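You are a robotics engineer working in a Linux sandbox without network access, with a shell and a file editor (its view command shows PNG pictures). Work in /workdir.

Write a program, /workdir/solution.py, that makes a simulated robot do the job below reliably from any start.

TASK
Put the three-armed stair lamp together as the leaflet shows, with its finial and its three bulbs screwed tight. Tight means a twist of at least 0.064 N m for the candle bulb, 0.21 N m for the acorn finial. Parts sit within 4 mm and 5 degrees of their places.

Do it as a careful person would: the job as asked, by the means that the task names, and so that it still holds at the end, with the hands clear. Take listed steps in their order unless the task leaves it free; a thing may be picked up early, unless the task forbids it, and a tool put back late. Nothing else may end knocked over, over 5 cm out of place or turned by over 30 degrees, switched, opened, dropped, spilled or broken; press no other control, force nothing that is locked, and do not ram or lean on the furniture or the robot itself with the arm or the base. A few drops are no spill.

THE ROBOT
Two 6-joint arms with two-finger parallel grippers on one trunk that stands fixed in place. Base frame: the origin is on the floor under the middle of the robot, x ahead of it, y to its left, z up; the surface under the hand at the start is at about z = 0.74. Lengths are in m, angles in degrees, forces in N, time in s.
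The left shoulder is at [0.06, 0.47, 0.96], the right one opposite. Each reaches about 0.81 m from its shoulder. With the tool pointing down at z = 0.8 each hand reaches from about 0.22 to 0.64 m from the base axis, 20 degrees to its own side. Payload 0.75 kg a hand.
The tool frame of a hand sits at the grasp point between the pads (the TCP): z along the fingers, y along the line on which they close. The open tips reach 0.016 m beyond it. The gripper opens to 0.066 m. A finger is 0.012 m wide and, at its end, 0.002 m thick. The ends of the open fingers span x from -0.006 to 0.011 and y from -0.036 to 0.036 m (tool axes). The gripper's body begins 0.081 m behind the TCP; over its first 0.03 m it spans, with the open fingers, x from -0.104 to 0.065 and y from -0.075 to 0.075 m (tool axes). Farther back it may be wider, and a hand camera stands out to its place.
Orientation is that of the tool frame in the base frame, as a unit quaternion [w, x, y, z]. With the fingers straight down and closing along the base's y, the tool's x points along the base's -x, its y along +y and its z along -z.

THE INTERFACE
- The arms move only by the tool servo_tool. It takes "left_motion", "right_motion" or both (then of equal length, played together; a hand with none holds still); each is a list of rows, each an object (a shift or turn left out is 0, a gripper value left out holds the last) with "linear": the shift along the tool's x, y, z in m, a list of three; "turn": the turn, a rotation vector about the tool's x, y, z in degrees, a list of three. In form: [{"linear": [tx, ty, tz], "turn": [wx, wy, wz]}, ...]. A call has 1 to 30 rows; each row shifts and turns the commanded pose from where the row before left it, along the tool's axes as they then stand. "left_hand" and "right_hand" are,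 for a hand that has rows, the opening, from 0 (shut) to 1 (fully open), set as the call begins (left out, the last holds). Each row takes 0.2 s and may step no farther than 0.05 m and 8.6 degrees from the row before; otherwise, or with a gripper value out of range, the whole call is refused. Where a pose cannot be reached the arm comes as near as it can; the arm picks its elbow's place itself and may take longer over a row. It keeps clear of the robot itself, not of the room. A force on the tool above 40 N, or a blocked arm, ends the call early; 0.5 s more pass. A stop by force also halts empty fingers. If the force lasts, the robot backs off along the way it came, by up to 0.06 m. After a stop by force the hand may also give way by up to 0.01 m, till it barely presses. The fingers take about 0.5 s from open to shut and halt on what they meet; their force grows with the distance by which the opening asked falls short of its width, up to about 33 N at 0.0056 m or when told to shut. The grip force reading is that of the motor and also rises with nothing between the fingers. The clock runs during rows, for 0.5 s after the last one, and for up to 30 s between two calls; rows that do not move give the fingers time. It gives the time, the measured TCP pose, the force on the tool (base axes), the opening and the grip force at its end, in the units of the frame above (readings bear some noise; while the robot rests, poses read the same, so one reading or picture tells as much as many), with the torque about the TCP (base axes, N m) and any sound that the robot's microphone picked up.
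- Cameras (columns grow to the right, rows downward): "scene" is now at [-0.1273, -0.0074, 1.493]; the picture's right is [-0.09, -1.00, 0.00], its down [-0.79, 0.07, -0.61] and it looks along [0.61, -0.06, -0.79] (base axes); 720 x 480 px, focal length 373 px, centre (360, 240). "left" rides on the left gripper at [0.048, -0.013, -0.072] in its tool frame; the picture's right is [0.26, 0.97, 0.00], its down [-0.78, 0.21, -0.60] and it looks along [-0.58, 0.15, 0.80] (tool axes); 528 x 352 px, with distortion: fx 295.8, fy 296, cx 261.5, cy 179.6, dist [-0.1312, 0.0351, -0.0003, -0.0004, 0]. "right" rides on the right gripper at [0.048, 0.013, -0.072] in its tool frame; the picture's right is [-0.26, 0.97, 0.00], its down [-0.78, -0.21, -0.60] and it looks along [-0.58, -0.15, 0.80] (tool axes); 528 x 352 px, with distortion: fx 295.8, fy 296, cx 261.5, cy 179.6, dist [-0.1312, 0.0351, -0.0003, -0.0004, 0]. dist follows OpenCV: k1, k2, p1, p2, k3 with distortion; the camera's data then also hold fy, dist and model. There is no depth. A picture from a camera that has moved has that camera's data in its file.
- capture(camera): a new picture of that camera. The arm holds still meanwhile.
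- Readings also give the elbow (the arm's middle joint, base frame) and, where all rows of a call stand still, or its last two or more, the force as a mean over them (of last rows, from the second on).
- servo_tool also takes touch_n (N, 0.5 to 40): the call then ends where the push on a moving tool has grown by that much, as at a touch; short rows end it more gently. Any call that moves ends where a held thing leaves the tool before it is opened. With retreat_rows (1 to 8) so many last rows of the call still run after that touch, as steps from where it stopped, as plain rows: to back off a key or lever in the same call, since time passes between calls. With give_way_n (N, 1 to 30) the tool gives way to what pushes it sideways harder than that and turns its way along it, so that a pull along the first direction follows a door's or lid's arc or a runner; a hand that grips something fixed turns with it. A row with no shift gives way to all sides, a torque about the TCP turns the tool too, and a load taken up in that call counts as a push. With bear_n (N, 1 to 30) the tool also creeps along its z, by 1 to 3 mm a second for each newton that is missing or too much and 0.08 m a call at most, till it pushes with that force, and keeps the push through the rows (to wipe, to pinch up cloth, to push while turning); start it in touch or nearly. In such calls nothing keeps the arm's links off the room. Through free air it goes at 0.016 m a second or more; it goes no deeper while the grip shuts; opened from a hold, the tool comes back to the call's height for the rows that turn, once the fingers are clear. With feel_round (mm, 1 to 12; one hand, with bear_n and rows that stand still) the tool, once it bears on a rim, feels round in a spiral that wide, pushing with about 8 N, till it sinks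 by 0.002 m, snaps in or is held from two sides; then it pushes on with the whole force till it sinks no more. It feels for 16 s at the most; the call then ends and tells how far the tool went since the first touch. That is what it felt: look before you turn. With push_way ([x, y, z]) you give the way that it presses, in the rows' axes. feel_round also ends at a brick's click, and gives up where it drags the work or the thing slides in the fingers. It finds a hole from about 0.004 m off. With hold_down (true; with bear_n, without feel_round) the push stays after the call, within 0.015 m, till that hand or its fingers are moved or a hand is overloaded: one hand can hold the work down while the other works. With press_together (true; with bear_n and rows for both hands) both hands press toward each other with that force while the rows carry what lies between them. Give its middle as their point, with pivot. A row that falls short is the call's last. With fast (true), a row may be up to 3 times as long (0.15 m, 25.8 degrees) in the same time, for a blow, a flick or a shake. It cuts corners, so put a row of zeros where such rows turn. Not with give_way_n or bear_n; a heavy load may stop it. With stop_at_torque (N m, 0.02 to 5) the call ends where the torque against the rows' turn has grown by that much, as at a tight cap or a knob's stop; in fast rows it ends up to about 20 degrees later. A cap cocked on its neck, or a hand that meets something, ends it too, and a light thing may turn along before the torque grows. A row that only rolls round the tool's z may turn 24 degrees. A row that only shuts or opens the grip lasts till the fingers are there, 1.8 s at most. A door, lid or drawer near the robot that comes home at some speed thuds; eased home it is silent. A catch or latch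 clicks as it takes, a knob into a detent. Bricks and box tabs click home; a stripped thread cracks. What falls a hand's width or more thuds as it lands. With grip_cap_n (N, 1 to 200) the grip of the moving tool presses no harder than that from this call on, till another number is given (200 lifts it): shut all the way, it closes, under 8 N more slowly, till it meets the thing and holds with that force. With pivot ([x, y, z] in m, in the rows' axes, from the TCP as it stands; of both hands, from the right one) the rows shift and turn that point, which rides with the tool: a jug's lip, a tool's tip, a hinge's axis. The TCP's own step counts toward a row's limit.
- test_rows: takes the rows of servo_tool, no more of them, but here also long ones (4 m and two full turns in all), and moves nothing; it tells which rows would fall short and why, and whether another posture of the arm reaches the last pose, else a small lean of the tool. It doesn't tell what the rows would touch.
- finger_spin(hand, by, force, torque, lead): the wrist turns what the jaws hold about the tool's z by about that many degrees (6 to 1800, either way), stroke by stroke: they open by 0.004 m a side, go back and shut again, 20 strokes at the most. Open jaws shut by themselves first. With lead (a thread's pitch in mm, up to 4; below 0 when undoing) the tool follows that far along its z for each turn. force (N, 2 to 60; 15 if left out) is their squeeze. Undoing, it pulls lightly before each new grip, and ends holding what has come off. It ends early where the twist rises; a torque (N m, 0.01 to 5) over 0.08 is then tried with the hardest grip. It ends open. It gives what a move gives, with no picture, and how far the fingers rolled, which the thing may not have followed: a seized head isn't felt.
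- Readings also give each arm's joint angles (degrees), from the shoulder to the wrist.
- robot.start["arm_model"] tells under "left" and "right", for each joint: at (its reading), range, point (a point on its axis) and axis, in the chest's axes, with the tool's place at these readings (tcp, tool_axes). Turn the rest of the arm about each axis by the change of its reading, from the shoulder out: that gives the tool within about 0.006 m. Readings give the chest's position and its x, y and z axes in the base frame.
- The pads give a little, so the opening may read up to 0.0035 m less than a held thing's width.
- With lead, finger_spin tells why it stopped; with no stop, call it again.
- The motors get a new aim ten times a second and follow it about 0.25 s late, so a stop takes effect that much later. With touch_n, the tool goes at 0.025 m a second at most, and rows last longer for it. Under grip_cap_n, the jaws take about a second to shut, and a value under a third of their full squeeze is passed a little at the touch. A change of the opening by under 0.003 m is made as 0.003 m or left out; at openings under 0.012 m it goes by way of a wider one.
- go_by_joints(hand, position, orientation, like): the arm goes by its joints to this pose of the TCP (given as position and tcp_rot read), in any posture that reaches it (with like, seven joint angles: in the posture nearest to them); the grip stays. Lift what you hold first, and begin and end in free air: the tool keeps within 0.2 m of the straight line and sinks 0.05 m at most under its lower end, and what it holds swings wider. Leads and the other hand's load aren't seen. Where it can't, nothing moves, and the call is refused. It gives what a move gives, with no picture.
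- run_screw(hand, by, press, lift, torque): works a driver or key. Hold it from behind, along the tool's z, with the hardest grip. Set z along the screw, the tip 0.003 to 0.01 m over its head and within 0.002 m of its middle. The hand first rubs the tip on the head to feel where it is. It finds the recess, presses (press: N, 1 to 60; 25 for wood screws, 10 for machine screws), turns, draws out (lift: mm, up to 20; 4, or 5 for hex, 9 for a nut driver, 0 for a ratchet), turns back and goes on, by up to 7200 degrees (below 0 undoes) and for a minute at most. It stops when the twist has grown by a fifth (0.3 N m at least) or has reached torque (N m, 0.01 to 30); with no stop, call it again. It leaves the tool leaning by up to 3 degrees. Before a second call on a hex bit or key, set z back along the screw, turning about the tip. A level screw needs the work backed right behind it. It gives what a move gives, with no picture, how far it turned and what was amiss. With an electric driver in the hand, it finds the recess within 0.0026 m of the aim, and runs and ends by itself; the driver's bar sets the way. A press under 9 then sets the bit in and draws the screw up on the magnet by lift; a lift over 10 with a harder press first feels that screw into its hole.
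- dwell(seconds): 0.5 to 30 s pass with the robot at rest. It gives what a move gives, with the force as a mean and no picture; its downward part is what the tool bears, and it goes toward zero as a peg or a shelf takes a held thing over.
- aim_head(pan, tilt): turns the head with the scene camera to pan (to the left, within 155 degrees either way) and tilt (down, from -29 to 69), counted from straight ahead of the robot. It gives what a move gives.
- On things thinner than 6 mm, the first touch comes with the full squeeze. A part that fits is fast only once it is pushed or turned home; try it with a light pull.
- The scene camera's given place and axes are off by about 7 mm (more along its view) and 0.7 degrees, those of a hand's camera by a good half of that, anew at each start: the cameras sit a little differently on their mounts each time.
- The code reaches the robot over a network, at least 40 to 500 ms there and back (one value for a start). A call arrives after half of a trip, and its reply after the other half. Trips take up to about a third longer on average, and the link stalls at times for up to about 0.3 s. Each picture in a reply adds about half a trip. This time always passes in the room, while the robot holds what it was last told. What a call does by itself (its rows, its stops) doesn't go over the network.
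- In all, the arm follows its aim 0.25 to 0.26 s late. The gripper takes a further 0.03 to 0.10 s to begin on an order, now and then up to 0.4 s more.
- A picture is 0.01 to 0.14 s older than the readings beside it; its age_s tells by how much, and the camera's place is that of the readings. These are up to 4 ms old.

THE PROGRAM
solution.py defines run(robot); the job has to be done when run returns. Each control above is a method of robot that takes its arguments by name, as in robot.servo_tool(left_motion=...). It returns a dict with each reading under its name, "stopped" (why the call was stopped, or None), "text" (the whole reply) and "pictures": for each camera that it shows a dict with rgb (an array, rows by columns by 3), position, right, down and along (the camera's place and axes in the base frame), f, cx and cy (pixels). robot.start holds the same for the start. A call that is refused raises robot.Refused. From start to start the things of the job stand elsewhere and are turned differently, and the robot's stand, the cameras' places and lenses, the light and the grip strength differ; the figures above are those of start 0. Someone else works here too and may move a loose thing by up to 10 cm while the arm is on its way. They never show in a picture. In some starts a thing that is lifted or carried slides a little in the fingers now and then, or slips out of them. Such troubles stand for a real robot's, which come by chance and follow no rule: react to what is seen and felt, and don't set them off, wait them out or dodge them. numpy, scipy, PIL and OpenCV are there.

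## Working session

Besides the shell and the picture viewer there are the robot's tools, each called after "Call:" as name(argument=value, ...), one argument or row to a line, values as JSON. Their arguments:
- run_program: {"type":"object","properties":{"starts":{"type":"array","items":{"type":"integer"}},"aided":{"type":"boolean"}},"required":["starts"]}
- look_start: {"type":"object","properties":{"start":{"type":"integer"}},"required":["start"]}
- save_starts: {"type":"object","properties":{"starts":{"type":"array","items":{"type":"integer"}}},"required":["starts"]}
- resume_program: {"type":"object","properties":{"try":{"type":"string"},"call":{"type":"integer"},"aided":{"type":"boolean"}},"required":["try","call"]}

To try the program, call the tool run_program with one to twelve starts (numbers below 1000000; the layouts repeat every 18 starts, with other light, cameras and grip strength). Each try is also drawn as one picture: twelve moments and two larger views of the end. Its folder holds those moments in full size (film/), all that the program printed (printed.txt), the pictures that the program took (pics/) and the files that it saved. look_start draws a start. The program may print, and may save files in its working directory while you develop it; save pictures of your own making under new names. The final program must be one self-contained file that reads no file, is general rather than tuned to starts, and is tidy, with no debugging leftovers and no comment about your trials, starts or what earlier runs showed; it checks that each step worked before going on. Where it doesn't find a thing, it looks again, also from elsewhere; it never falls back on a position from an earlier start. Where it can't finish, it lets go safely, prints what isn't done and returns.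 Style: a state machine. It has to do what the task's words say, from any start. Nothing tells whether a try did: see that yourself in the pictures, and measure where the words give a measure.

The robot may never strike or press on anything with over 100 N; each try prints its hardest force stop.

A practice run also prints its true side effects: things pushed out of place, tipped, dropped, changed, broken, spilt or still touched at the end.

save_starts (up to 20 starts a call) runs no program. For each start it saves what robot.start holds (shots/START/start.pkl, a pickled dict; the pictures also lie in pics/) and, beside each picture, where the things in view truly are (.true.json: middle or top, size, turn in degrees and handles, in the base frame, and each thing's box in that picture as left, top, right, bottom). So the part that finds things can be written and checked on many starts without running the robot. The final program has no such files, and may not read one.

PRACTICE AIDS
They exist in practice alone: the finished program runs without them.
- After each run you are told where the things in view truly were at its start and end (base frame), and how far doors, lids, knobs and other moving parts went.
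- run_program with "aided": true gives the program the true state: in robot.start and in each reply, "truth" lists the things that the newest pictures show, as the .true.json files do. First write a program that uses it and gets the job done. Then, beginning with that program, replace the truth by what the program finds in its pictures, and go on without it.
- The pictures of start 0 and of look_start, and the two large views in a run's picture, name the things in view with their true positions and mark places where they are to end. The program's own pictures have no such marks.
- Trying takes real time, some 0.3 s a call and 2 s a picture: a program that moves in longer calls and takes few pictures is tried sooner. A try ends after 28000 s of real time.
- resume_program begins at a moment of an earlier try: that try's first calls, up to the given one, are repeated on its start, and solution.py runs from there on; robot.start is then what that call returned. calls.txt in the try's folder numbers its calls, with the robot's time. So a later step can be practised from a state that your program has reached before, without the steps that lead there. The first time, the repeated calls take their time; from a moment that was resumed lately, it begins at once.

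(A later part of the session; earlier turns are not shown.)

View /workdir/tmp/a.png

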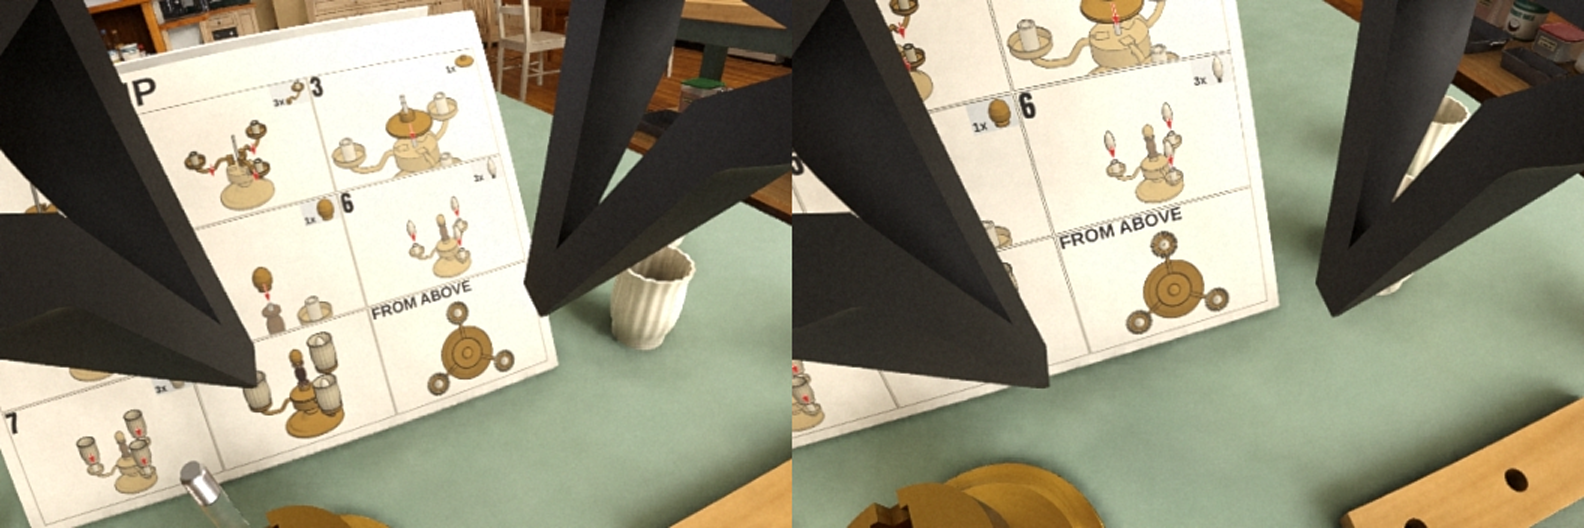

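View /workdir/tmp/b.png

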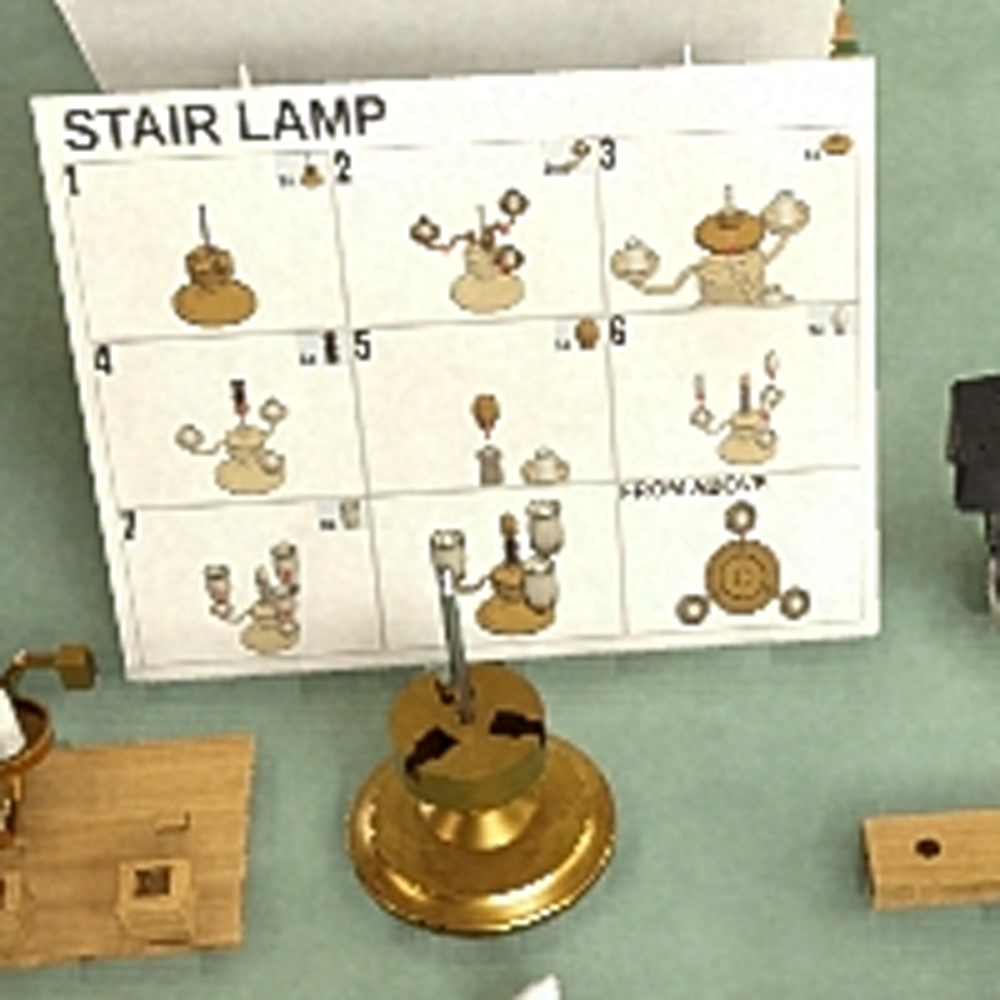

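```bash
cd /workdir
cat > dev/kin.py <<'E'
import numpy as np, cv2, pickle, time
from scipy.spatial.transform import Rotation as Rot
np.set_printoptions(precision=4, suppress=True, linewidth=200)
def q2R(q): return Rot.from_quat([q[1],q[2],q[3],q[0]]).as_matrix()
def R2q(R):
    q=Rot.from_matrix(R).as_quat(); return [float(q[3]),float(q[0]),float(q[1]),float(q[2])]
def rot(ax,deg): 
    ax=np.array(ax,float); return Rot.from_rotvec(ax/np.linalg.norm(ax)*np.radians(deg)).as_matrix()
def Rx(a): c,s=np.cos(a),np.sin(a); return np.array([[1,0,0],[0,c,-s],[0,s,c]])
def Ry(a): c,s=np.cos(a),np.sin(a); return np.array([[c,0,s],[0,1,0],[-s,0,c]])
def Rz(a): c,s=np.cos(a),np.sin(a); return np.array([[c,-s,0],[s,c,0],[0,0,1]])
def unit(v): v=np.array(v,float); return v/np.linalg.norm(v)
DOWN=np.diag([-1.,1,-1])
SIDE={'left':1,'right':-1}
L1=np.hypot(.3,.06); A1=np.arctan2(.06,.3); L2=.3; L3=.2
def fk(h,q):
    # q: six joints, radians
    s=SIDE[h]; sh=np.array([.06,.47*s,.96])
    R=Rz(-s*q[0])@Ry(q[1]); e=sh+R@[.06,0,.3]
    R=R@Ry(q[2]); w=e+R@[0,0,L2]
    R=R@Rz(-s*q[3])@Ry(q[4])@Rz(-s*q[5])
    return w+R@[0,0,L3],R
def ik(h,p,R):
    s=SIDE[h]; d=p-L3*R[:,2]-np.array([.06,.47*s,.96])
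    D=np.linalg.norm(d)
    if D>0.600 or D<0.15: return None
    az=np.arctan2(d[1],d[0]); th=np.arctan2(np.hypot(d[0],d[1]),d[2])
    a=np.arccos((L1*L1+D*D-L2*L2)/(2*L1*D)); b=np.arccos((L2*L2+D*D-L1*L1)/(2*L2*D))
    q2=th-a-A1; q3=th+b-q2
    M=(Rz(az)@Ry(q2+q3)).T@R
    q5=np.arccos(np.clip(M[2,2],-1,1)); q4=np.arctan2(M[1,2],M[0,2]); q6=np.arctan2(M[2,1],-M[2,0])
    q=np.array([-s*az,q2,q3,-s*q4,q5,-s*q6])
    lo=np.radians([-172,-101,14,-172,3,-172]); hi=np.radians([172,68,175,172,123,172])
    return q if np.all((q>lo)&(q<hi)) else None
CAMP={'left':np.array([.048,-.013,-.072]),'right':np.array([.048,.013,-.072])}
E
python3 - <<'E'
exec(open('dev/kin.py').read())
for st in (0,6,3):
  s=pickle.load(open(f'shots/{st}/start.pkl','rb'))
  for h in('left','right'):
    q=np.radians(np.delete(s['arm_model'][h]['at'],2))
    p,R=fk(h,q); Rm=np.array(s['arm_model'][h]['tool_axes']).T
    print(h,p-s[h+'_position'],np.degrees(Rot.from_matrix(R.T@Rm).as_rotvec()), np.degrees(ik(h,p,R)-q))
    c=s['pictures'][h]; C=np.array([c['right'],c['down'],c['along']]).T
    print('  cam',Rm.T@(c['position']-s[h+'_position']),(Rm.T@C).T.ravel(),c['f'],c['fy'],c['cx'],c['cy'],c['dist'])
  print(s['pictures']['scene']['position'],s['pictures']['scene']['f'], s['chest position'])
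E
```

```text
left [ 0.0003 -0.0003 -0.0004] [ 0.0026 -0.0414 -0.042 ] [-0.  0.  0. -0. -0.  0.]
  cam [ 0.0479 -0.0132 -0.0718] [ 0.2566  0.9665  0.0005 -0.7766  0.2066 -0.5953 -0.5753  0.1524  0.8036] 295.8 296.0 261.5 179.6 [-0.1312  0.0351 -0.0003 -0.0004  0.    ]
right [ 0.0002  0.0003 -0.0002] [ 0.0083 -0.0394  0.05  ] [ 0.  0.  0.  0. -0.  0.]
  cam [ 0.0475  0.0122 -0.0734] [-0.255   0.9669  0.0013 -0.7768 -0.204  -0.5957 -0.5758 -0.153   0.8032] 295.8 296.0 261.5 179.6 [-0.1312  0.0351 -0.0003 -0.0004  0.    ]
[-0.1273 -0.0074  1.493 ] 372.8 [0.0, -0.0001, 0.96]
left [ 0.0001 -0.0005 -0.0004] [ 0.0061 -0.0443 -0.0455] [ 0. -0.  0.  0. -0.  0.]
  cam [ 0.0479 -0.0129 -0.0722] [ 0.258   0.9661  0.0011 -0.7749  0.2076 -0.5972 -0.5771  0.1532  0.8022] 295.8 296.0 261.5 179.6 [-0.1312  0.0351 -0.0003 -0.0004  0.    ]
right [ 0.0002  0.0002 -0.0002] [-0.0022 -0.0476  0.0402] [ 0. -0.  0. -0. -0.  0.]
  cam [ 0.0475  0.0136 -0.0733] [-0.2543  0.9671  0.0005 -0.7756 -0.2036 -0.5975 -0.5778 -0.1524  0.8019] 295.8 296.0 261.5 179.6 [-0.1312  0.0351 -0.0003 -0.0004  0.    ]
[-0.1198 -0.0098  1.5045] 273.0 [-0.0001, 0.0001, 0.9602]
left [ 0.0004 -0.0004 -0.0007] [ 0.0066 -0.0485 -0.0455] [ 0.  0. -0.  0.  0.  0.]
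  cam [ 0.0483 -0.0127 -0.0718] [ 0.2574  0.9664  0.0015 -0.7756  0.2075 -0.5962 -0.5763  0.1523  0.8029] 295.8 296.0 261.5 179.6 [-0.1312  0.0351 -0.0003 -0.0004  0.    ]
right [ 0.0002  0.0002 -0.0003] [ 0.0042 -0.0415  0.0378] [ 0. -0.  0. -0. -0.  0.]
  cam [ 0.049   0.0122 -0.0729] [-0.2551  0.9669  0.0015 -0.7758 -0.2038 -0.597  -0.5771 -0.1535  0.8023] 295.8 296.0 261.5 179.6 [-0.1312  0.0351 -0.0003 -0.0004  0.    ]
[-0.132   0.0048  1.487 ] 357.3 [0.0001, -0.0003, 0.9601]
```

```bash
cd /workdir; cat > dev/bot0.py <<'E'
class Bot:
    def __init__(s,robot):
        s.r=robot; s.last=robot.start; s.log=[]; s.verbose=True
        s.cmd={h:s.pose(h) for h in('left','right')}
    def pose(s,h): return np.array(s.last[h+'_position']),q2R(s.last[h+'_tcp_rot'])
    def rows(s,h,p,R,step=0.04,ang=8):
        p0,R0=s.cmd[h]
        rv=Rot.from_matrix(R0.T@R).as_rotvec()
        n=int(max(1,np.ceil(np.linalg.norm(p-p0)/step),np.ceil(np.degrees(np.linalg.norm(rv))/ang)))
        out=[];Rc=R0
        for i in range(n):
            out.append({'linear':(Rc.T@(p-p0)/n).tolist(),'turn':(np.degrees(rv)/n).tolist()})
            Rc=Rc@Rot.from_rotvec(rv/n).as_matrix()
        return out
    def show(s,h,tag=''):
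        p,R=s.cmd[h]; pm,Rm=s.pose(h)
        if s.verbose: print(tag,h,'t',s.last['time'],'cmd',p,'err',((pm-p)*1000).round(1),np.degrees(Rot.from_matrix(Rm@R.T).as_rotvec()).round(1),'F',s.last[h+'_contact_force'],'M',s.last[h+'_moment'],'w',s.last[h+'_grip_width'],s.last[h+'_finger_force'],s.last['stopped'] or '')
    def move(s,h,p,R=None,step=0.04,grip=None,ang=8,**kw):
        p=np.array(p,float)
        if R is None: R=s.cmd[h][1]
        rows=s.rows(h,p,R,step,ang)
        if grip is not None: kw[h+'_hand']=grip
        for i in range(0,len(rows),30):
            s.last=s.r.servo_tool(**{h+'_motion':rows[i:i+30]},**kw)
        s.cmd[h]=(p,R)
        s.show(h)
        return s.last
    def grip(s,h,g,n=3,**kw):
        s.last=s.r.servo_tool(**{h+'_motion':[{}]*n,h+'_hand':g},**kw); s.show(h,'grip')
    def cap(s,c,tag=''):
        r=s.r.capture(camera=c)
        s.log.append(dict(cam=c,tag=tag,pic=r['pictures'][c],truth=r.get('truth'),read={k:v for k,v in s.last.items() if k not in('pictures','truth','text','arm_model')},cmd=dict(s.cmd)))
        return r
    def save(s): pickle.dump(s.log,open('log.pkl','wb'))
def tool(yaw=0,pitch=0,roll=0):
    # yaw: direction the camera looks (deg), pitch: fingers swung toward that direction from straight down
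    return Rz(np.radians(yaw))@Ry(-np.radians(pitch))@DOWN@Rz(np.radians(roll))
E
cat > dev/e2.py <<'E'
def run(robot):
    b=Bot(robot)
    h='left'
    b.move(h,[0.35,0.25,0.9],DOWN)
    for i in range(2): b.move(h,b.cmd[h][0])
    for d in ([.001,0,0],[-.001,0,0],[0,0,-.001],[0,0,.001],[0,.001,0]):
        for i in range(5): b.move(h,b.cmd[h][0]+d)
    b.verbose=False
    def visit(h,tgt,yaw,pitch,dist,tag):
        R=tool(yaw,pitch); p=np.array(tgt)-R[:,2]*dist
        if ik(h,p,R) is None: print('skip',tag,yaw,pitch); return
        up=b.cmd[h][0].copy()
        if np.linalg.norm(up-p)>0.12:
            u=up.copy(); u[2]=max(u[2],.86); b.move(h,u)
            u=p.copy(); u[2]=max(u[2],.86); 
            if ik(h,u,R) is not None: b.move(h,u,R)
        b.move(h,p,R); b.cap(h,tag)
        if np.linalg.norm(b.pose(h)[0]-p)>0.012: print('far',tag,b.pose(h)[0]-p, b.last['stopped'])
    b.cap('scene')
    for y,pt in((0,0),(-40,0),(-60,25),(20,25)): visit(h,[.334,.236,.76],y,pt,.045,'cover')
    for y,pt in((0,0),(-40,20),(20,35)): visit(h,[.288,.383,.785],y,pt,.05,'column')
    for y,pt in((0,0),(-45,0),(-90,0),(60,0),(90,0),(90,25),(0,30),(-90,25)): visit(h,[.46,.46,.78],y,pt,.06,'arm')
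    for y,pt in((0,0),(-45,0),(-90,0),(-90,20),(0,25)): visit(h,[.47,.286,.79],y,pt,.07,'armH')
    for y,pt in((0,20),(-30,20)): visit(h,[.606,.316,.79],y,pt,.07,'arm3')
    b.move(h,[.38,.2,.92],tool(-45,20))
    for y,pt,z,d in((-45,20,.85,.11),(-45,35,.85,.10),(-45,50,.83,.11),(-70,35,.85,.11),(-20,35,.85,.11),(-45,30,.90,.08)): visit(h,[.487,.046,z],y,pt,d,'foot')
    b.move(h,[.3,.35,1.0],DOWN)
    h='right'
    for y,pt in((0,0),(45,0),(90,0),(45,30)): visit(h,[.326,-.117,.755],y,pt,.045,'bulb')
    for y,pt in((0,0),(60,0),(-30,0),(90,0),(60,30),(-30,30)): visit(h,[.316,-.209,.755],y,pt,.045,'finial')
    for y,pt in((0,0),(60,0)): visit(h,[.44,-.25,.76],y,pt,.05,'bH')
    for y,pt in((0,0),(45,0),(0,30),(0,50)): visit(h,[.451,-.441,.80],y,pt,.07,'shade')
    b.move(h,[.38,-.15,.95],tool(45,20))
    for y,pt,z,d in((45,30,.85,.12),(60,45,.83,.12)): visit(h,[.487,.046,z],y,pt,d,'foot')
    b.move(h,[.3,-.35,1.0],DOWN)
    b.cap('scene')
    b.save()
E
cat dev/kin.py dev/bot0.py dev/e2.py > solution.py
```

```text
(no output)
```

Call:
run_program(
  starts=[0],
  aided=true,
)

```text
start 0: the program ran to its end; ended at 164 s after 140 calls; force stops 0; side effects: lamp shade2 on the floor; picture: runs/004_start0/film.png
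truly, at the start (base frame, m): lamp foot middle [0.487, 0.046, 0.834], turned 165.0 degrees; lamp arm middle [0.449, 0.46, 0.771], turned -177.0 degrees; fluted shade middle [0.613, -0.27, 0.78], turned 29.0 degrees; lamp arm middle [0.494, 0.286, 0.785], turned 1.0 degrees; fluted shade middle [0.708, -0.379, 0.78], turned -138.0 degrees; lamp arm middle [0.606, 0.316, 0.771], turned 85.0 degrees; fluted shade middle [0.451, -0.441, 0.78], turned 42.0 degrees; hub cover middle [0.334, 0.236, 0.754], turned -26.0 degrees; turned column middle [0.288, 0.383, 0.77], turned -8.0 degrees; candle bulb middle [0.349, 0.032, 0.753], turned -142.0 degrees; candle bulb middle [0.326, -0.117, 0.753], turned -102.0 degrees; candle bulb middle [0.331, -0.273, 0.753], turned -106.0 degrees; acorn finial middle [0.316, -0.209, 0.754], turned -31.0 degrees; bulb holder middle [0.44, -0.25, 0.75], turned -90.0 degrees; arm holder middle [0.489, 0.286, 0.757], turned -89.0 degrees; leaflet middle [0.704, 0.03, 0.873], turned -90.0 degrees
truly, at the end (base frame, m): lamp foot middle [0.384, 0.068, 0.834], turned 168.0 degrees; lamp arm middle [0.449, 0.46, 0.771], turned -177.0 degrees; fluted shade middle [0.613, -0.27, 0.78], turned 29.0 degrees; lamp arm middle [0.495, 0.286, 0.785], turned 1.0 degrees; fluted shade middle [0.708, -0.379, 0.78], turned -138.0 degrees; lamp arm middle [0.606, 0.316, 0.771], turned 85.0 degrees; fluted shade middle [0.537, -0.544, 0.064], turned -163.0 degrees; hub cover middle [0.334, 0.236, 0.754], turned -26.0 degrees; turned column middle [0.288, 0.383, 0.77], turned -8.0 degrees; candle bulb middle [0.326, -0.117, 0.753], turned -102.0 degrees; candle bulb middle [0.331, -0.273, 0.753], turned -106.0 degrees; acorn finial middle [0.316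, -0.209, 0.754], turned -31.0 degrees; arm holder middle [0.489, 0.286, 0.757], turned -89.0 degrees; bulb holder middle [0.44, -0.25, 0.75], turned -90.0 degrees; leaflet middle [0.704, 0.03, 0.873], turned -90.0 degrees
-0.03] w 0.066 0.0 
 left t 20.1 cmd [0.35  0.25  0.897] err [ 0.4 -0.9 -0.7] [-0.5  0.1  0. ] F [0.9, 0.1, -0.5] M [-0.03, -0.02, -0.02] w 0.066 0.1 
 left t 21.1 cmd [0.35  0.25  0.898] err [-0.3 -0.6 -1.5] [-0.2  0.3  0. ] F [0.7, -0.1, -0.4] M [-0.02, -0.03, -0.05] w 0.066 0.1 
 left t 22.0 cmd [0.35  0.25  0.899] err [-0.7 -0.3 -2.4] [-0.2  0.5 -0.1] F [0.2, -0.7, -0.1] M [-0.01, -0.04, 0.01] w 0.066 0.1 
 left t 23.0 cmd [0.35 0.25 0.9 ] err [-1.3  0.4 -3.5] [ 0.   0.6 -0.1] F [0.8, 0.0, -1.8] M [-0.02, -0.04, -0.03] w 0.066 0.0 
 left t 24.0 cmd [0.35  0.251 0.9  ] err [-1.3 -0.7 -3.3] [ 0.   0.5 -0.1] F [1.5, -1.1, -0.5] M [-0.03, 0.02, 0.0] w 0.066 0.1 
 left t 24.9 cmd [0.35  0.252 0.9  ] err [-1.2 -1.8 -3.2] [-0.1  0.5 -0.1] F [1.7, -1.1, -1.4] M [0.02, 0.05, 0.02] w 0.066 0.0 
 left t 25.9 cmd [0.35  0.253 0.9  ] err [-1.  -2.9 -2.8] [-0.1  0.5 -0.1] F [2.0, -2.6, -0.2] M [0.03, 0.07, 0.03] w 0.066 0.0 
 left t 26.9 cmd [0.35  0.254 0.9  ] err [-0.6 -3.1 -2.2] [-0.2  0.2 -0.1] F [2.1, -1.7, -0.4] M [0.03, 0.04, 0.06] w 0.066 0.1 
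 left t 27.8 cmd [0.35  0.255 0.9  ] err [-0.4 -3.7 -2. ] [-0.2  0.2 -0.1] F [2.6, -2.3, -0.6] M [0.01, 0.04, 0.01] w 0.066 0.1 
far cover [ 0.0079  0.0164 -0.0013] None
far column [ 0.1584 -0.0447  0.0038] None
far column [ 0.1701 -0.0378 -0.0011] None
far column [ 0.1638 -0.0124 -0.0036] None
far arm [ 0.1359 -0.2343  0.0051] None
far arm [ 0.1342 -0.2334 -0.0039] None
far arm [ 0.1322 -0.2323 -0.0056] None
far arm [ 0.1326 -0.2332 -0.0015] None
far arm [ 0.134  -0.234  -0.0016] None
far arm [ 0.1092 -0.2199 -0.0115] None
far arm [ 0.1449 -0.2091 -0.0018] None
far arm [ 0.1417 -0.24   -0.0028] None
far armH [ 0.0468 -0.206   0.0098] None
far armH [ 0.0484 -0.2123  0.0086] None
far armH [ 0.0301 -0.2335  0.0135] None
far armH [ 0.0214 -0.257   0.0157] None
far armH [ 0.0647 -0.1771  0.0013] None
far arm3 [ 0.0024 -0.2711  0.0071] None
far arm3 [ 0.0035 -0.2741 -0.0085] None
far foot [-0.0788 -0.1728  0.0073] None
far foot [-0.0847 -0.1758 -0.0056] None
skip foot -45 50
far foot [-0.0793 -0.1814  0.0041] None
far foot [-0.0892 -0.1622  0.0002] None
far foot [-0.0911 -0.1745  0.0054] None
far finial [ 0.0109 -0.0258  0.0002] None
far bH [-0.1174  0.0403  0.0089] None
far bH [-0.1151  0.0444  0.0082] None
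far shade [-0.1211  0.2313 -0.0515] None
far shade [-0.1224  0.2301 -0.0535] None
far shade [-0.0724  0.2044 -0.0527] None
skip shade 0 50
far foot [-0.1386 -0.2539 -0.1543] None
far foot [-0.1336 -0.2336 -0.1454] None
```

```bash
cd /workdir; ls runs; head -32 runs/004_start0/printed.txt | cut -c1-150
```

```text
002_start6
003_start0
004_start0
 left t 1.8 cmd [0.35 0.25 0.9 ] err [ 0.4 -2.8 -3. ] [0.  0.6 0. ] F [2.6, -2.2, -1.0] M [0.03, 0.03, 0.03] w 0.066 0.0 
 left t 2.7 cmd [0.35 0.25 0.9 ] err [-0.6 -2.4 -2.5] [-0.1  0.3  0. ] F [3.2, -1.9, -0.6] M [0.0, 0.02, 0.0] w 0.066 0.1 
 left t 3.7 cmd [0.35 0.25 0.9 ] err [-0.6 -2.3 -2.5] [-0.1  0.3  0. ] F [3.0, -2.0, -0.2] M [-0.02, 0.04, 0.03] w 0.066 0.0 
 left t 4.6 cmd [0.351 0.25  0.9  ] err [-1.7 -2.2 -2.5] [-0.1  0.3  0. ] F [1.0, -0.5, -1.4] M [-0.02, 0.07, 0.04] w 0.066 0.1 
 left t 5.6 cmd [0.352 0.25  0.9  ] err [-3.  -1.8 -2.3] [0.  0.6 0. ] F [-0.3, -0.7, -0.2] M [-0.02, -0.02, 0.06] w 0.066 0.0 
 left t 6.6 cmd [0.353 0.25  0.9  ] err [-3.9 -1.8 -2.2] [0.  0.5 0. ] F [0.1, 0.0, -1.0] M [0.05, 0.01, 0.02] w 0.066 0.0 
 left t 7.5 cmd [0.354 0.25  0.9  ] err [-4.2 -1.1 -2.1] [0.  0.5 0. ] F [-1.0, 0.2, -1.0] M [0.0, 0.0, 0.05] w 0.066 0.1 
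 left t 8.5 cmd [0.355 0.25  0.9  ] err [-4.5 -0.9 -2.1] [-0.1  0.3 -0.1] F [-0.9, 0.4, 0.0] M [0.02, 0.0, 0.03] w 0.066 0.0 
 left t 9.5 cmd [0.354 0.25  0.9  ] err [-3.3 -0.9 -2. ] [-0.1  0.3 -0.1] F [-1.0, 1.2, -0.9] M [0.02, 0.01, 0.03] w 0.066 0.0 
 left t 10.4 cmd [0.353 0.25  0.9  ] err [-2.2 -1.  -1.9] [-0.1  0.3  0. ] F [-0.1, -0.5, -0.6] M [0.02, 0.0, 0.01] w 0.066 0.0 
 left t 11.4 cmd [0.352 0.25  0.9  ] err [-1.2 -1.  -1.8] [-0.1  0.3  0. ] F [0.7, -0.9, -1.1] M [0.03, 0.01, 0.02] w 0.066 0.1 
 left t 12.3 cmd [0.351 0.25  0.9  ] err [-0.1 -1.  -1.8] [-0.2  0.3  0. ] F [0.9, -0.8, -0.1] M [0.06, 0.03, 0.0] w 0.066 0.0 
 left t 13.4 cmd [0.35 0.25 0.9 ] err [ 0.9 -1.1 -1.7] [-0.2  0.3  0. ] F [1.1, -1.4, 0.1] M [0.02, 0.0, -0.04] w 0.066 0.0 
 left t 14.4 cmd [0.35  0.25  0.899] err [ 1.3 -1.4 -0.7] [-0.3  0.2  0. ] F [1.9, -1.6, -0.9] M [0.05, -0.01, -0.01] w 0.066 0.1 
 left t 15.3 cmd [0.35  0.25  0.898] err [ 1.1 -1.3 -0.6] [-0.3  0.1  0. ] F [1.3, -2.3, -0.2] M [0.03, 0.02, -0.04] w 0.066 0.1 
 left t 16.3 cmd [0.35  0.25  0.897] err [ 1.2 -1.4  0.2] [-0.3  0.   0. ] F [2.9, -1.6, -0.5] M [0.01, 0.03, -0.02] w 0.066 0.1 
 left t 17.2 cmd [0.35  0.25  0.896] err [ 1.4 -1.6  0.9] [-0.6 -0.1  0. ] F [1.5, -1.3, -0.3] M [0.04, 0.02, -0.03] w 0.066 0.0 
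 left t 18.2 cmd [0.35  0.25  0.895] err [ 1.7 -1.3  1.4] [-0.6 -0.2  0. ] F [2.3, -1.2, 0.4] M [0.03, 0.02, -0.01] w 0.066 0.1 
 left t 19.2 cmd [0.35  0.25  0.896] err [ 1.6 -1.2  0.3] [-0.6 -0.2  0. ] F [1.0, 0.0, -0.2] M [-0.01, -0.03, -0.03] w 0.066 0.0 
 left t 20.1 cmd [0.35  0.25  0.897] err [ 0.4 -0.9 -0.7] [-0.5  0.1  0. ] F [0.9, 0.1, -0.5] M [-0.03, -0.02, -0.02] w 0.066 0.1 
 left t 21.1 cmd [0.35  0.25  0.898] err [-0.3 -0.6 -1.5] [-0.2  0.3  0. ] F [0.7, -0.1, -0.4] M [-0.02, -0.03, -0.05] w 0.066 0.1 
 left t 22.0 cmd [0.35  0.25  0.899] err [-0.7 -0.3 -2.4] [-0.2  0.5 -0.1] F [0.2, -0.7, -0.1] M [-0.01, -0.04, 0.01] w 0.066 0.1 
 left t 23.0 cmd [0.35 0.25 0.9 ] err [-1.3  0.4 -3.5] [ 0.   0.6 -0.1] F [0.8, 0.0, -1.8] M [-0.02, -0.04, -0.03] w 0.066 0.0 
 left t 24.0 cmd [0.35  0.251 0.9  ] err [-1.3 -0.7 -3.3] [ 0.   0.5 -0.1] F [1.5, -1.1, -0.5] M [-0.03, 0.02, 0.0] w 0.066 0.1 
 left t 24.9 cmd [0.35  0.252 0.9  ] err [-1.2 -1.8 -3.2] [-0.1  0.5 -0.1] F [1.7, -1.1, -1.4] M [0.02, 0.05, 0.02] w 0.066 0.0 
 left t 25.9 cmd [0.35  0.253 0.9  ] err [-1.  -2.9 -2.8] [-0.1  0.5 -0.1] F [2.0, -2.6, -0.2] M [0.03, 0.07, 0.03] w 0.066 0.0 
 left t 26.9 cmd [0.35  0.254 0.9  ] err [-0.6 -3.1 -2.2] [-0.2  0.2 -0.1] F [2.1, -1.7, -0.4] M [0.03, 0.04, 0.06] w 0.066 0.1 
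 left t 27.8 cmd [0.35  0.255 0.9  ] err [-0.4 -3.7 -2. ] [-0.2  0.2 -0.1] F [2.6, -2.3, -0.6] M [0.01, 0.04, 0.01] w 0.066 0.1 
far cover [ 0.0079  0.0164 -0.0013] None
far column [ 0.1584 -0.0447  0.0038] None
far column [ 0.1701 -0.0378 -0.0011] None
far column [ 0.1638 -0.0124 -0.0036] None
```

```bash
cd /workdir; python3 - <<'E'
exec(open('dev/kin.py').read())
L=pickle.load(open('runs/004_start0/log.pkl','rb'))
for i,e in enumerate(L):
    h=e['cam']
    if h=='scene': continue
    p,R=e['cmd'][h]; q=ik(h,p,R)
    pm=np.array(e['read'][h+'_position']); Rm=q2R(e['read'][h+'_tcp_rot'])
    if i<9 or 26<i<42: print(i,e['tag'],e['read']['time'],((pm-p)*1000).round(),np.degrees(Rot.from_matrix(Rm@R.T).as_rotvec()).round(0),np.degrees(q).round(),np.delete(e['read'][h+'_joint angles'],2), e['read'][h+'_contact_force'])
E
sed -n 30,50p runs/004_start0/calls.txt | tr '\n' ';'
```

```text
1 cover 29.6 [ 5. -3.  7.] [-1. -1. -0.] [ 40.  19. 118.  -0.  43.  40.] [ 40.2  18.5 116.9   0.4  43.5  39.7] [0.5, -1.1, 0.4]
2 cover 31.7 [ 3. -3.  5.] [-1. -0.  0.] [ 40.  19. 118.  -0.  43.   0.] [ 40.3  18.8 117.2   0.7  43.3   0.2] [-0.2, 0.4, 1.5]
3 cover 33.7 [-0. -6. -0.] [-0.  0. -1.] [ 33.  11. 139.  58.  13. -82.] [ 33.7  11.8 138.4  57.7  13.4 -81.7] [1.3, -2.6, -0.3]
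4 cover 35.5 [ 8. 16. -1.] [ -1.  -0. -62.] [ 57.  18. 127. -43.  37. 112.] [ 39.3  11.1 140.   25.3   4.2 -27. ] [1.5, -0.4, -1.4]
5 column 39.6 [158. -45.   4.] [ -1.  -1. -62.] [ 21.  -2. 141.  -0.  41.  21.] [ 18.3  21.4 105.2   1.3  52.6 -44.4] [-0.1, -0.6, 0.3]
6 column 41.9 [170. -38.  -1.] [ -1.   0. -62.] [ 11. -12. 158.  29.  20. -55.] [   6.4   23.6  106.7   25.5   55.1 -111.7] [-2.7, 0.0, -0.1]
7 column 44.6 [164. -12.  -4.] [ -1.  -0. -62.] [ 56.  -4. 159. -70.  36. 138.] [   5.7   12.8  135.4   84.    21.3 -114.1] [2.8, 0.2, -1.4]
8 arm 49.0 [ 136. -234.    5.] [ -1.  -1. -62.] [  1.  20. 107.  -0.  53.   1.] [ 24.2  59.1  34.4   1.1  86.1 -38.1] [1.2, -0.2, 0.9]
27 foot 105.5 [ -91. -174.    5.] [ -2.  -2. -23.] [45. 23. 81.  0. 46. -0.] [60.4 40.4 51.1  4.9 55.8 -9.3] [-4.2, 5.7, -0.4]
28 bulb 112.3 [2. 1. 5.] [ 0. -1.  0.] [53. 31. 97.  0. 52. 53.] [53.  30.6 96.9 -0.4 52.  53.2] [0.6, 0.9, 0.8]
29 bulb 114.6 [ 1. -0.  2.] [-0. -0. -0.] [53. 31. 97.  0. 52.  8.] [53.  31.1 96.9 -0.2 52.   8.1] [-1.6, -1.6, 1.3]
30 bulb 116.9 [ 2. -0.  1.] [-0. -0. -0.] [ 53.  31.  97.   0.  52. -37.] [ 52.9  31.1  96.9  -0.3  51.9 -36.8] [-1.3, -1.3, -0.6]
31 bulb 119.6 [ 4. -1. -3.] [-0.  0. -1.] [ 56.  20. 127. -63.   6.  72.] [ 55.7  21.2 126.5 -61.2   6.9  71.1] [2.0, 2.4, -1.2]
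32 finial 122.1 [0. 0. 2.] [ 0. -0.  1.] [ 46.  21. 117.   0.  43.  46.] [ 45.7  20.2 116.7  -0.3  42.7  45. ] [-2.0, -1.9, 0.5]
33 finial 124.9 [1. 1. 2.] [ 0. -0. -0.] [ 46.  21. 117.   0.  43. -14.] [ 45.6  20.5 116.4  -0.1  42.8 -14.2] [-0.2, -1.3, 0.6]
34 finial 128.4 [2. 1. 2.] [ 0. -0.  0.] [ 46.  21. 117.   0.  43.  76.] [ 45.6  20.5 116.3  -0.1  42.8  75.1] [-0.1, -0.9, 0.7]
35 finial 132.9 [1. 0. 2.] [-0. -0. -0.] [ 46.  21. 117.   0.  43. -44.] [ 45.6  20.5 116.3  -0.3  43.  -44.2] [-1.8, -0.8, 0.2]
36 finial 135.4 [ 1.  3. -1.] [-0. -0.  1.] [  39.   13.  143.  109.   11. -128.] [  38.7   13.1  141.9  105.5   10.9 -125.6] [1.6, 1.9, -1.5]
37 finial 137.2 [ 11. -26.   0.] [ 1. -0. 75.] [ 65.  24. 119. -42.  48. 127.] [  44.5   12.7  142.7  173.3    5.6 -173.6] [1.9, 0.9, -1.9]
38 bH 141.4 [-117.   40.    9.] [ 11. -29.  44.] [30. 30. 98.  0. 53. 30.] [  45.     9.8  137.9  167.6   -2.3 -167.9] [-0.4, -1.2, 1.1]
39 bH 144.1 [-115.   44.    8.] [ 12. -30.  44.] [ 30.  30.  98.   0.  53. -30.] [  45.4   10.5  137.8  117.1   -1.  -176.7] [-0.2, 0.1, 0.8]
40 shade 147.4 [-121.  231.  -52.] [ -5. -36. 100.] [  4.  16. 107.   0.  57.   4.] [  44.    10.5  137.9  116.5    0.  -175.7] [-0.5, 0.2, 0.1]
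41 shade 149.7 [-122.  230.  -54.] [ -4. -35. 100.] [  4.  16. 107.   0.  57. -41.] [  44.    10.7  138.1   72.8    0.  -176.4] [0.2, 0.7, 0.3]
30 29.6 s servo_tool;31 29.8 s capture;32 31.7 s servo_tool;33 31.9 s capture;34 33.7 s servo_tool;35 33.9 s capture;36 35.5 s servo_tool;37 35.7 s capture;38 37.0 s servo_tool;39 38.6 s servo_tool;40 39.6 s servo_tool;41 39.8 s capture;42 41.9 s servo_tool;43 42.1 s capture;44 44.6 s servo_tool;45 44.9 s capture;46 46.0 s servo_tool;47 48.0 s servo_tool;48 49.0 s servo_tool;49 49.2 s capture;50 51.3 s servo_tool;
```

View /workdir/runs/004_start0/film.png

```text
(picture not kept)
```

```bash
cd /workdir; cat > dev/mont.py <<'E'
import sys,pickle,cv2,numpy as np
def mont(ims,cols,path,scale=1,labels=None):
    ims=[i.copy() for i in ims]
    if scale!=1: ims=[cv2.resize(i,None,fx=scale,fy=scale,interpolation=cv2.INTER_CUBIC if scale>1 else cv2.INTER_AREA) for i in ims]
    H=max(i.shape[0] for i in ims); W=max(i.shape[1] for i in ims)
    rows=(len(ims)+cols-1)//cols
    out=np.zeros((rows*H,cols*W,3),np.uint8)
    for k,i in enumerate(ims):
        if i.ndim==2: i=np.dstack([i]*3)
        if labels is not None: i=np.ascontiguousarray(i); cv2.putText(i,str(labels[k]),(3,14),0,0.5,(255,255,0),1)
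        out[k//cols*H:k//cols*H+i.shape[0],k%cols*W:k%cols*W+i.shape[1]]=i
    cv2.imwrite(path,out[:,:,::-1])
if __name__=='__main__':
    L=pickle.load(open(sys.argv[1],'rb')); idx=eval(sys.argv[2]); cols=int(sys.argv[3]); sc=float(sys.argv[4]) if len(sys.argv)>4 else 1
    mont([L[i]['pic']['rgb'] if L[i]['cam']=='scene' else L[i]['pic']['rgb'][::-1,::-1] for i in idx],cols,'tmp/a.png',sc,[f"{i} {L[i]['tag']}" for i in idx])
E
python3 dev/mont.py runs/004_start0/log.pkl "[1,3,5,28,29,31,32,35,36]" 3
```

```text
(no output)
```

View /workdir/tmp/a.png

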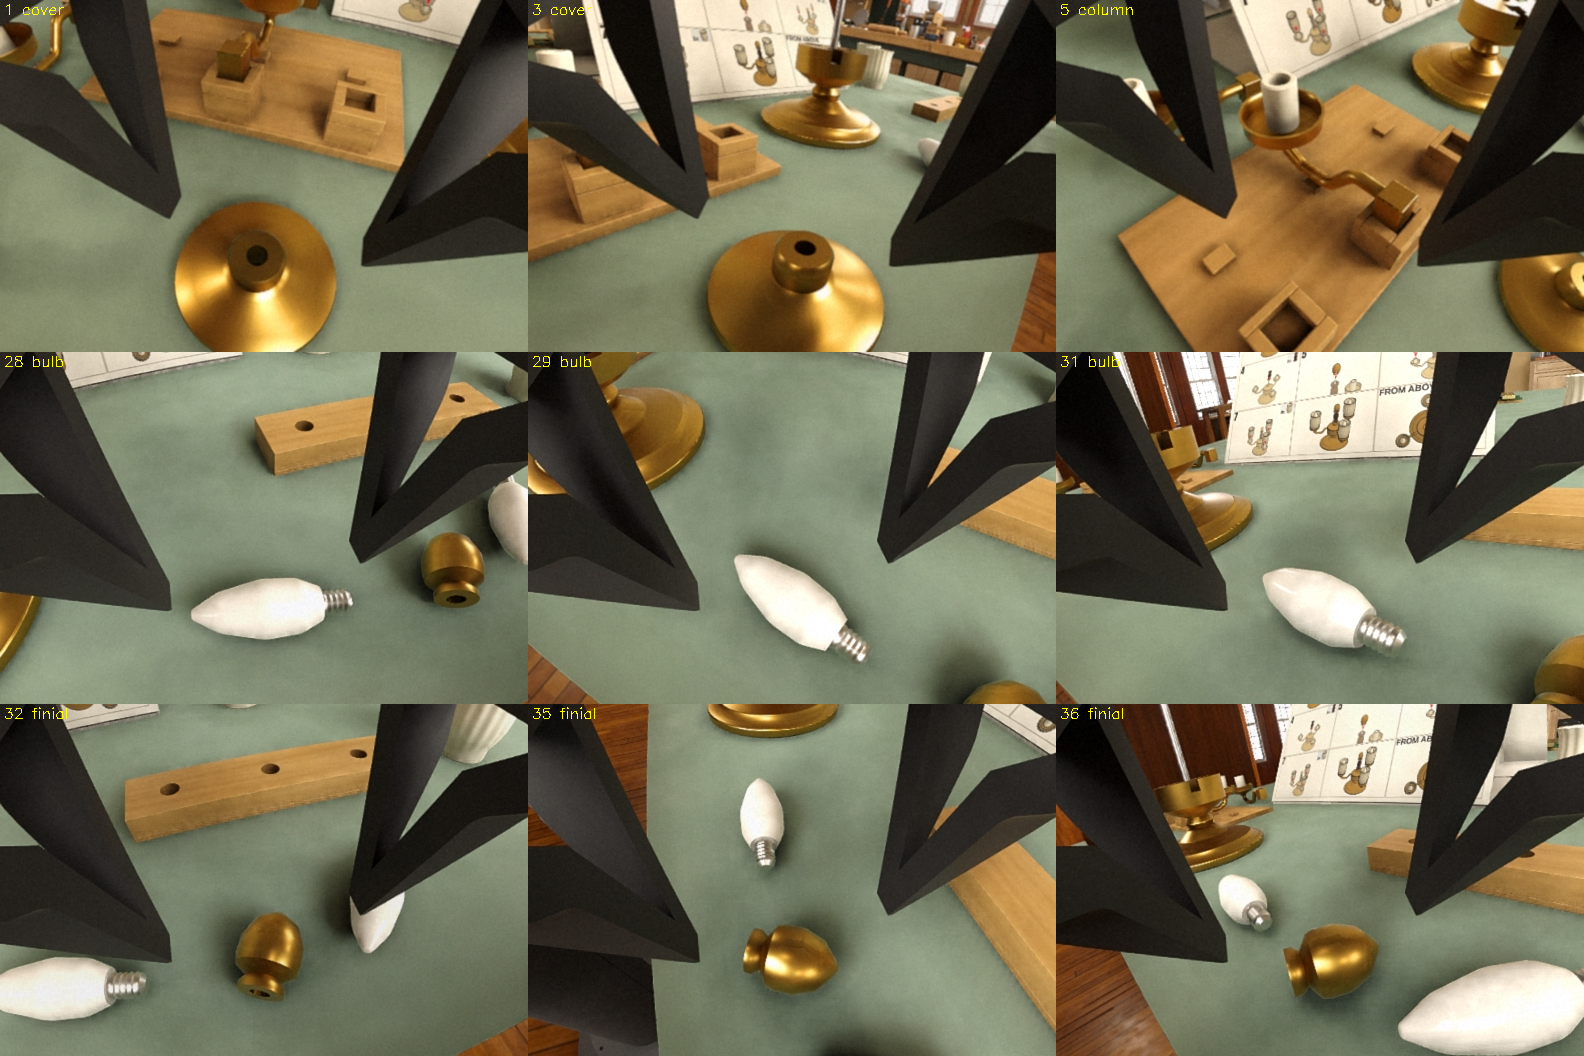

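```bash
cd /workdir
cat > dev/kin.py <<'E'
import numpy as np, cv2, pickle, time
from scipy.spatial.transform import Rotation as Rot
np.set_printoptions(precision=4, suppress=True, linewidth=200)
def q2R(q): return Rot.from_quat([q[1],q[2],q[3],q[0]]).as_matrix()
def R2q(R):
    q=Rot.from_matrix(R).as_quat(); return [float(q[3]),float(q[0]),float(q[1]),float(q[2])]
def rot(ax,deg): 
    ax=np.array(ax,float); return Rot.from_rotvec(ax/np.linalg.norm(ax)*np.radians(deg)).as_matrix()
def Rx(a): c,s=np.cos(a),np.sin(a); return np.array([[1,0,0],[0,c,-s],[0,s,c]])
def Ry(a): c,s=np.cos(a),np.sin(a); return np.array([[c,0,s],[0,1,0],[-s,0,c]])
def Rz(a): c,s=np.cos(a),np.sin(a); return np.array([[c,-s,0],[s,c,0],[0,0,1]])
def unit(v): v=np.array(v,float); return v/np.linalg.norm(v)
def rv(R): return Rot.from_matrix(R).as_rotvec()
def ex(v): return Rot.from_rotvec(v).as_matrix()
DOWN=np.diag([-1.,1,-1])
SIDE={'left':1,'right':-1}
L1=np.hypot(.3,.06); A1=np.arctan2(.06,.3); L2=.3; L3=.2
def fk(h,q):
    s=SIDE[h]; sh=np.array([.06,.47*s,.96])
    R=Rz(-s*q[0])@Ry(q[1]); e=sh+R@[.06,0,.3]
    R=R@Ry(q[2]); w=e+R@[0,0,L2]
    R=R@Rz(-s*q[3])@Ry(q[4])@Rz(-s*q[5])
    return w+R@[0,0,L3],R
def wrap(a): return (a+np.pi)%(2*np.pi)-np.pi
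def ik(h,p,R,like=None):
    s=SIDE[h]; d=p-L3*R[:,2]-np.array([.06,.47*s,.96])
    D=np.linalg.norm(d)
    if D>0.600 or D<0.15: return None
    az=np.arctan2(d[1],d[0]); th=np.arctan2(np.hypot(d[0],d[1]),d[2])
    a=np.arccos((L1*L1+D*D-L2*L2)/(2*L1*D)); b=np.arccos((L2*L2+D*D-L1*L1)/(2*L2*D))
    q2=th-a-A1; q3=th+b-q2
    M=(Rz(az)@Ry(q2+q3)).T@R
    q5=np.arccos(np.clip(M[2,2],-1,1)); q4=np.arctan2(M[1,2],M[0,2]); q6=np.arctan2(M[2,1],-M[2,0])
    lo=np.radians([-172,-101,14,-172,-102,-172]); hi=np.radians([172,68,175,172,123,172])
    qs=[q for q in(np.array([-s*az,q2,q3,-s*q4,q5,-s*q6]),np.array([-s*az,q2,q3,wrap(-s*q4+np.pi),-q5,wrap(-s*q6+np.pi)])) if np.all((q>lo)&(q<hi))]
    if not qs: return None
    if like is None: return min(qs,key=lambda q:abs(q[3]))
    return min(qs,key=lambda q:np.abs(q-like).sum())
CAMP={'left':np.array([.048,-.013,-.072]),'right':np.array([.048,.013,-.072])}
def tool(yaw=0,pitch=0,roll=0):
    return Rz(np.radians(yaw))@Ry(-np.radians(pitch))@DOWN@Rz(np.radians(roll))
E
cat >> dev/bot0.py <<'E'
def jq(s,h): return np.radians(np.delete(s.last[h+'_joint angles'],2))
def goj(s,h,p,R,q=None):
    p=np.array(p,float)
    if q is None: q=ik(h,p,R)
    t=s.last['time']
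    s.last=s.r.go_by_joints(hand=h,position=p.tolist(),orientation=R2q(R),like=np.insert(np.degrees(q),2,0).tolist())
    s.cmd[h]=(p,R); s.show(h,'goj %.1f'%(s.last['time']-t))
    if np.abs(jq(s,h)-q).max()>.1: print('JOINTS',np.degrees(jq(s,h)),np.degrees(q),s.last['text'][:300])
Bot.goj=goj; Bot.jq=jq
E
cat > dev/e3.py <<'E'
def run(robot):
    b=Bot(robot)
    T={}
    for t in robot.start['truth']:
        if not any(np.allclose(t['centre'],u['centre']) for u in T.get(t['name'],[])): T.setdefault(t['name'],[]).append(t)
    b.goj('left',[0.3,0.3,1.0],DOWN); print(b.last['text'])
    b.goj('right',[0.3,-0.3,1.0],DOWN)
    b.verbose=False
    b.cap('scene')
    def visit(h,tgt,dyaw,pitch,dist,tag,roll=0):
        tgt=np.array(tgt); yaw=np.degrees(np.arctan2(tgt[1]-.47*SIDE[h],tgt[0]-.06))+dyaw
        R=tool(yaw,pitch,roll); p=np.array(tgt)-R[:,2]*dist
        q=ik(h,p,R)
        if q is None: print('skip',tag,dyaw,pitch); return
        p0,R0=b.cmd[h]
        if np.linalg.norm(p0-p)>0.1 or np.abs(q-b.jq(h)).max()>1:
            for pp,RR in((p0,R0),(p,R)):
                u=pp+[0,0,.06]
                if pp[2]<0.9 and ik(h,u,RR) is not None: b.goj(h,u,RR)
        try: b.goj(h,p,R)
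        except robot.Refused as e: print('refused',tag,dyaw,pitch,e); return
        b.cap(h,tag)
        if np.linalg.norm(b.pose(h)[0]-p)>0.012: print('far',tag,b.pose(h)[0]-p, b.last['stopped'])
    h='left'
    for y,pt in((0,0),(-30,45)): visit(h,[.288,.383,.80],y,pt,.04,'column')
    for y,pt in((0,0),(-45,0),(-90,0),(90,0),(0,40)): visit(h,[.47,.46,.80],y,pt,.04,'arm')
    for y,pt in((0,0),(-90,0),(90,0),(-60,30)): visit(h,[.47,.286,.81],y,pt,.05,'armH')
    for y,pt in((0,20),(0,40)): visit(h,[.58,.316,.81],y,pt,.04,'arm3')
    visit(h,[.31,.26,.80],0,45,.04,'cover')
    for y,pt,z,d in((0,20,.87,.09),(0,40,.85,.07),(0,55,.84,.08),(-30,40,.85,.08),(30,40,.85,.08),(0,40,.92,.07)): visit(h,[.47,.06,z],y,pt,d,'foot')
    b.goj(h,[.3,.15,.98],DOWN);b.cap(h,'high')
    b.goj(h,[.3,.3,1.0],tool(-60));b.cap(h,'high')
    b.goj(h,[.3,.3,1.0],tool(-60,30));b.cap(h,'high')
    h='right'
    for y,pt in((0,0),(60,0)): visit(h,[.44,-.25,.78],y,pt,.05,'bH')
    for y,pt in((0,0),(45,0),(0,30)): visit(h,[.451,-.441,.83],y,pt,.04,'shade')
    visit(h,[.40,-.441,.83],0,50,.02,'shade')
    visit(h,[.47,-.441,.86],0,-15,.03,'shade')
    b.goj(h,[.38,-.15,.95],tool(45,20));b.cap(h,'high')
    for y,pt,z,d in((0,35,.86,.09),(10,55,.84,.09)): visit(h,[.47,.03,z],y,pt,d,'foot')
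    b.goj(h,[.3,-.3,1.0],DOWN);b.cap(h,'high')
    # look at the other gripper
    b.goj('left',[.33,.08,0.93],tool(0))
    b.goj('right',[.33,-.18,.97],tool(90,55));b.cap('right','grip');b.cap('scene')
    b.goj('left',[.33,.08,0.93],tool(-90));b.cap('right','grip');b.cap('scene');b.cap('left','open')
    b.grip('left',0);b.cap('right','grip');b.cap('left','shut')
    b.grip('left',0.4);b.cap('left','half')
    b.grip('right',0);b.cap('right','shut')
    b.grip('right',0.4);b.cap('right','half')
    b.save()
E
cat dev/kin.py dev/bot0.py dev/e3.py > solution.py
```

```text
(no output)
```

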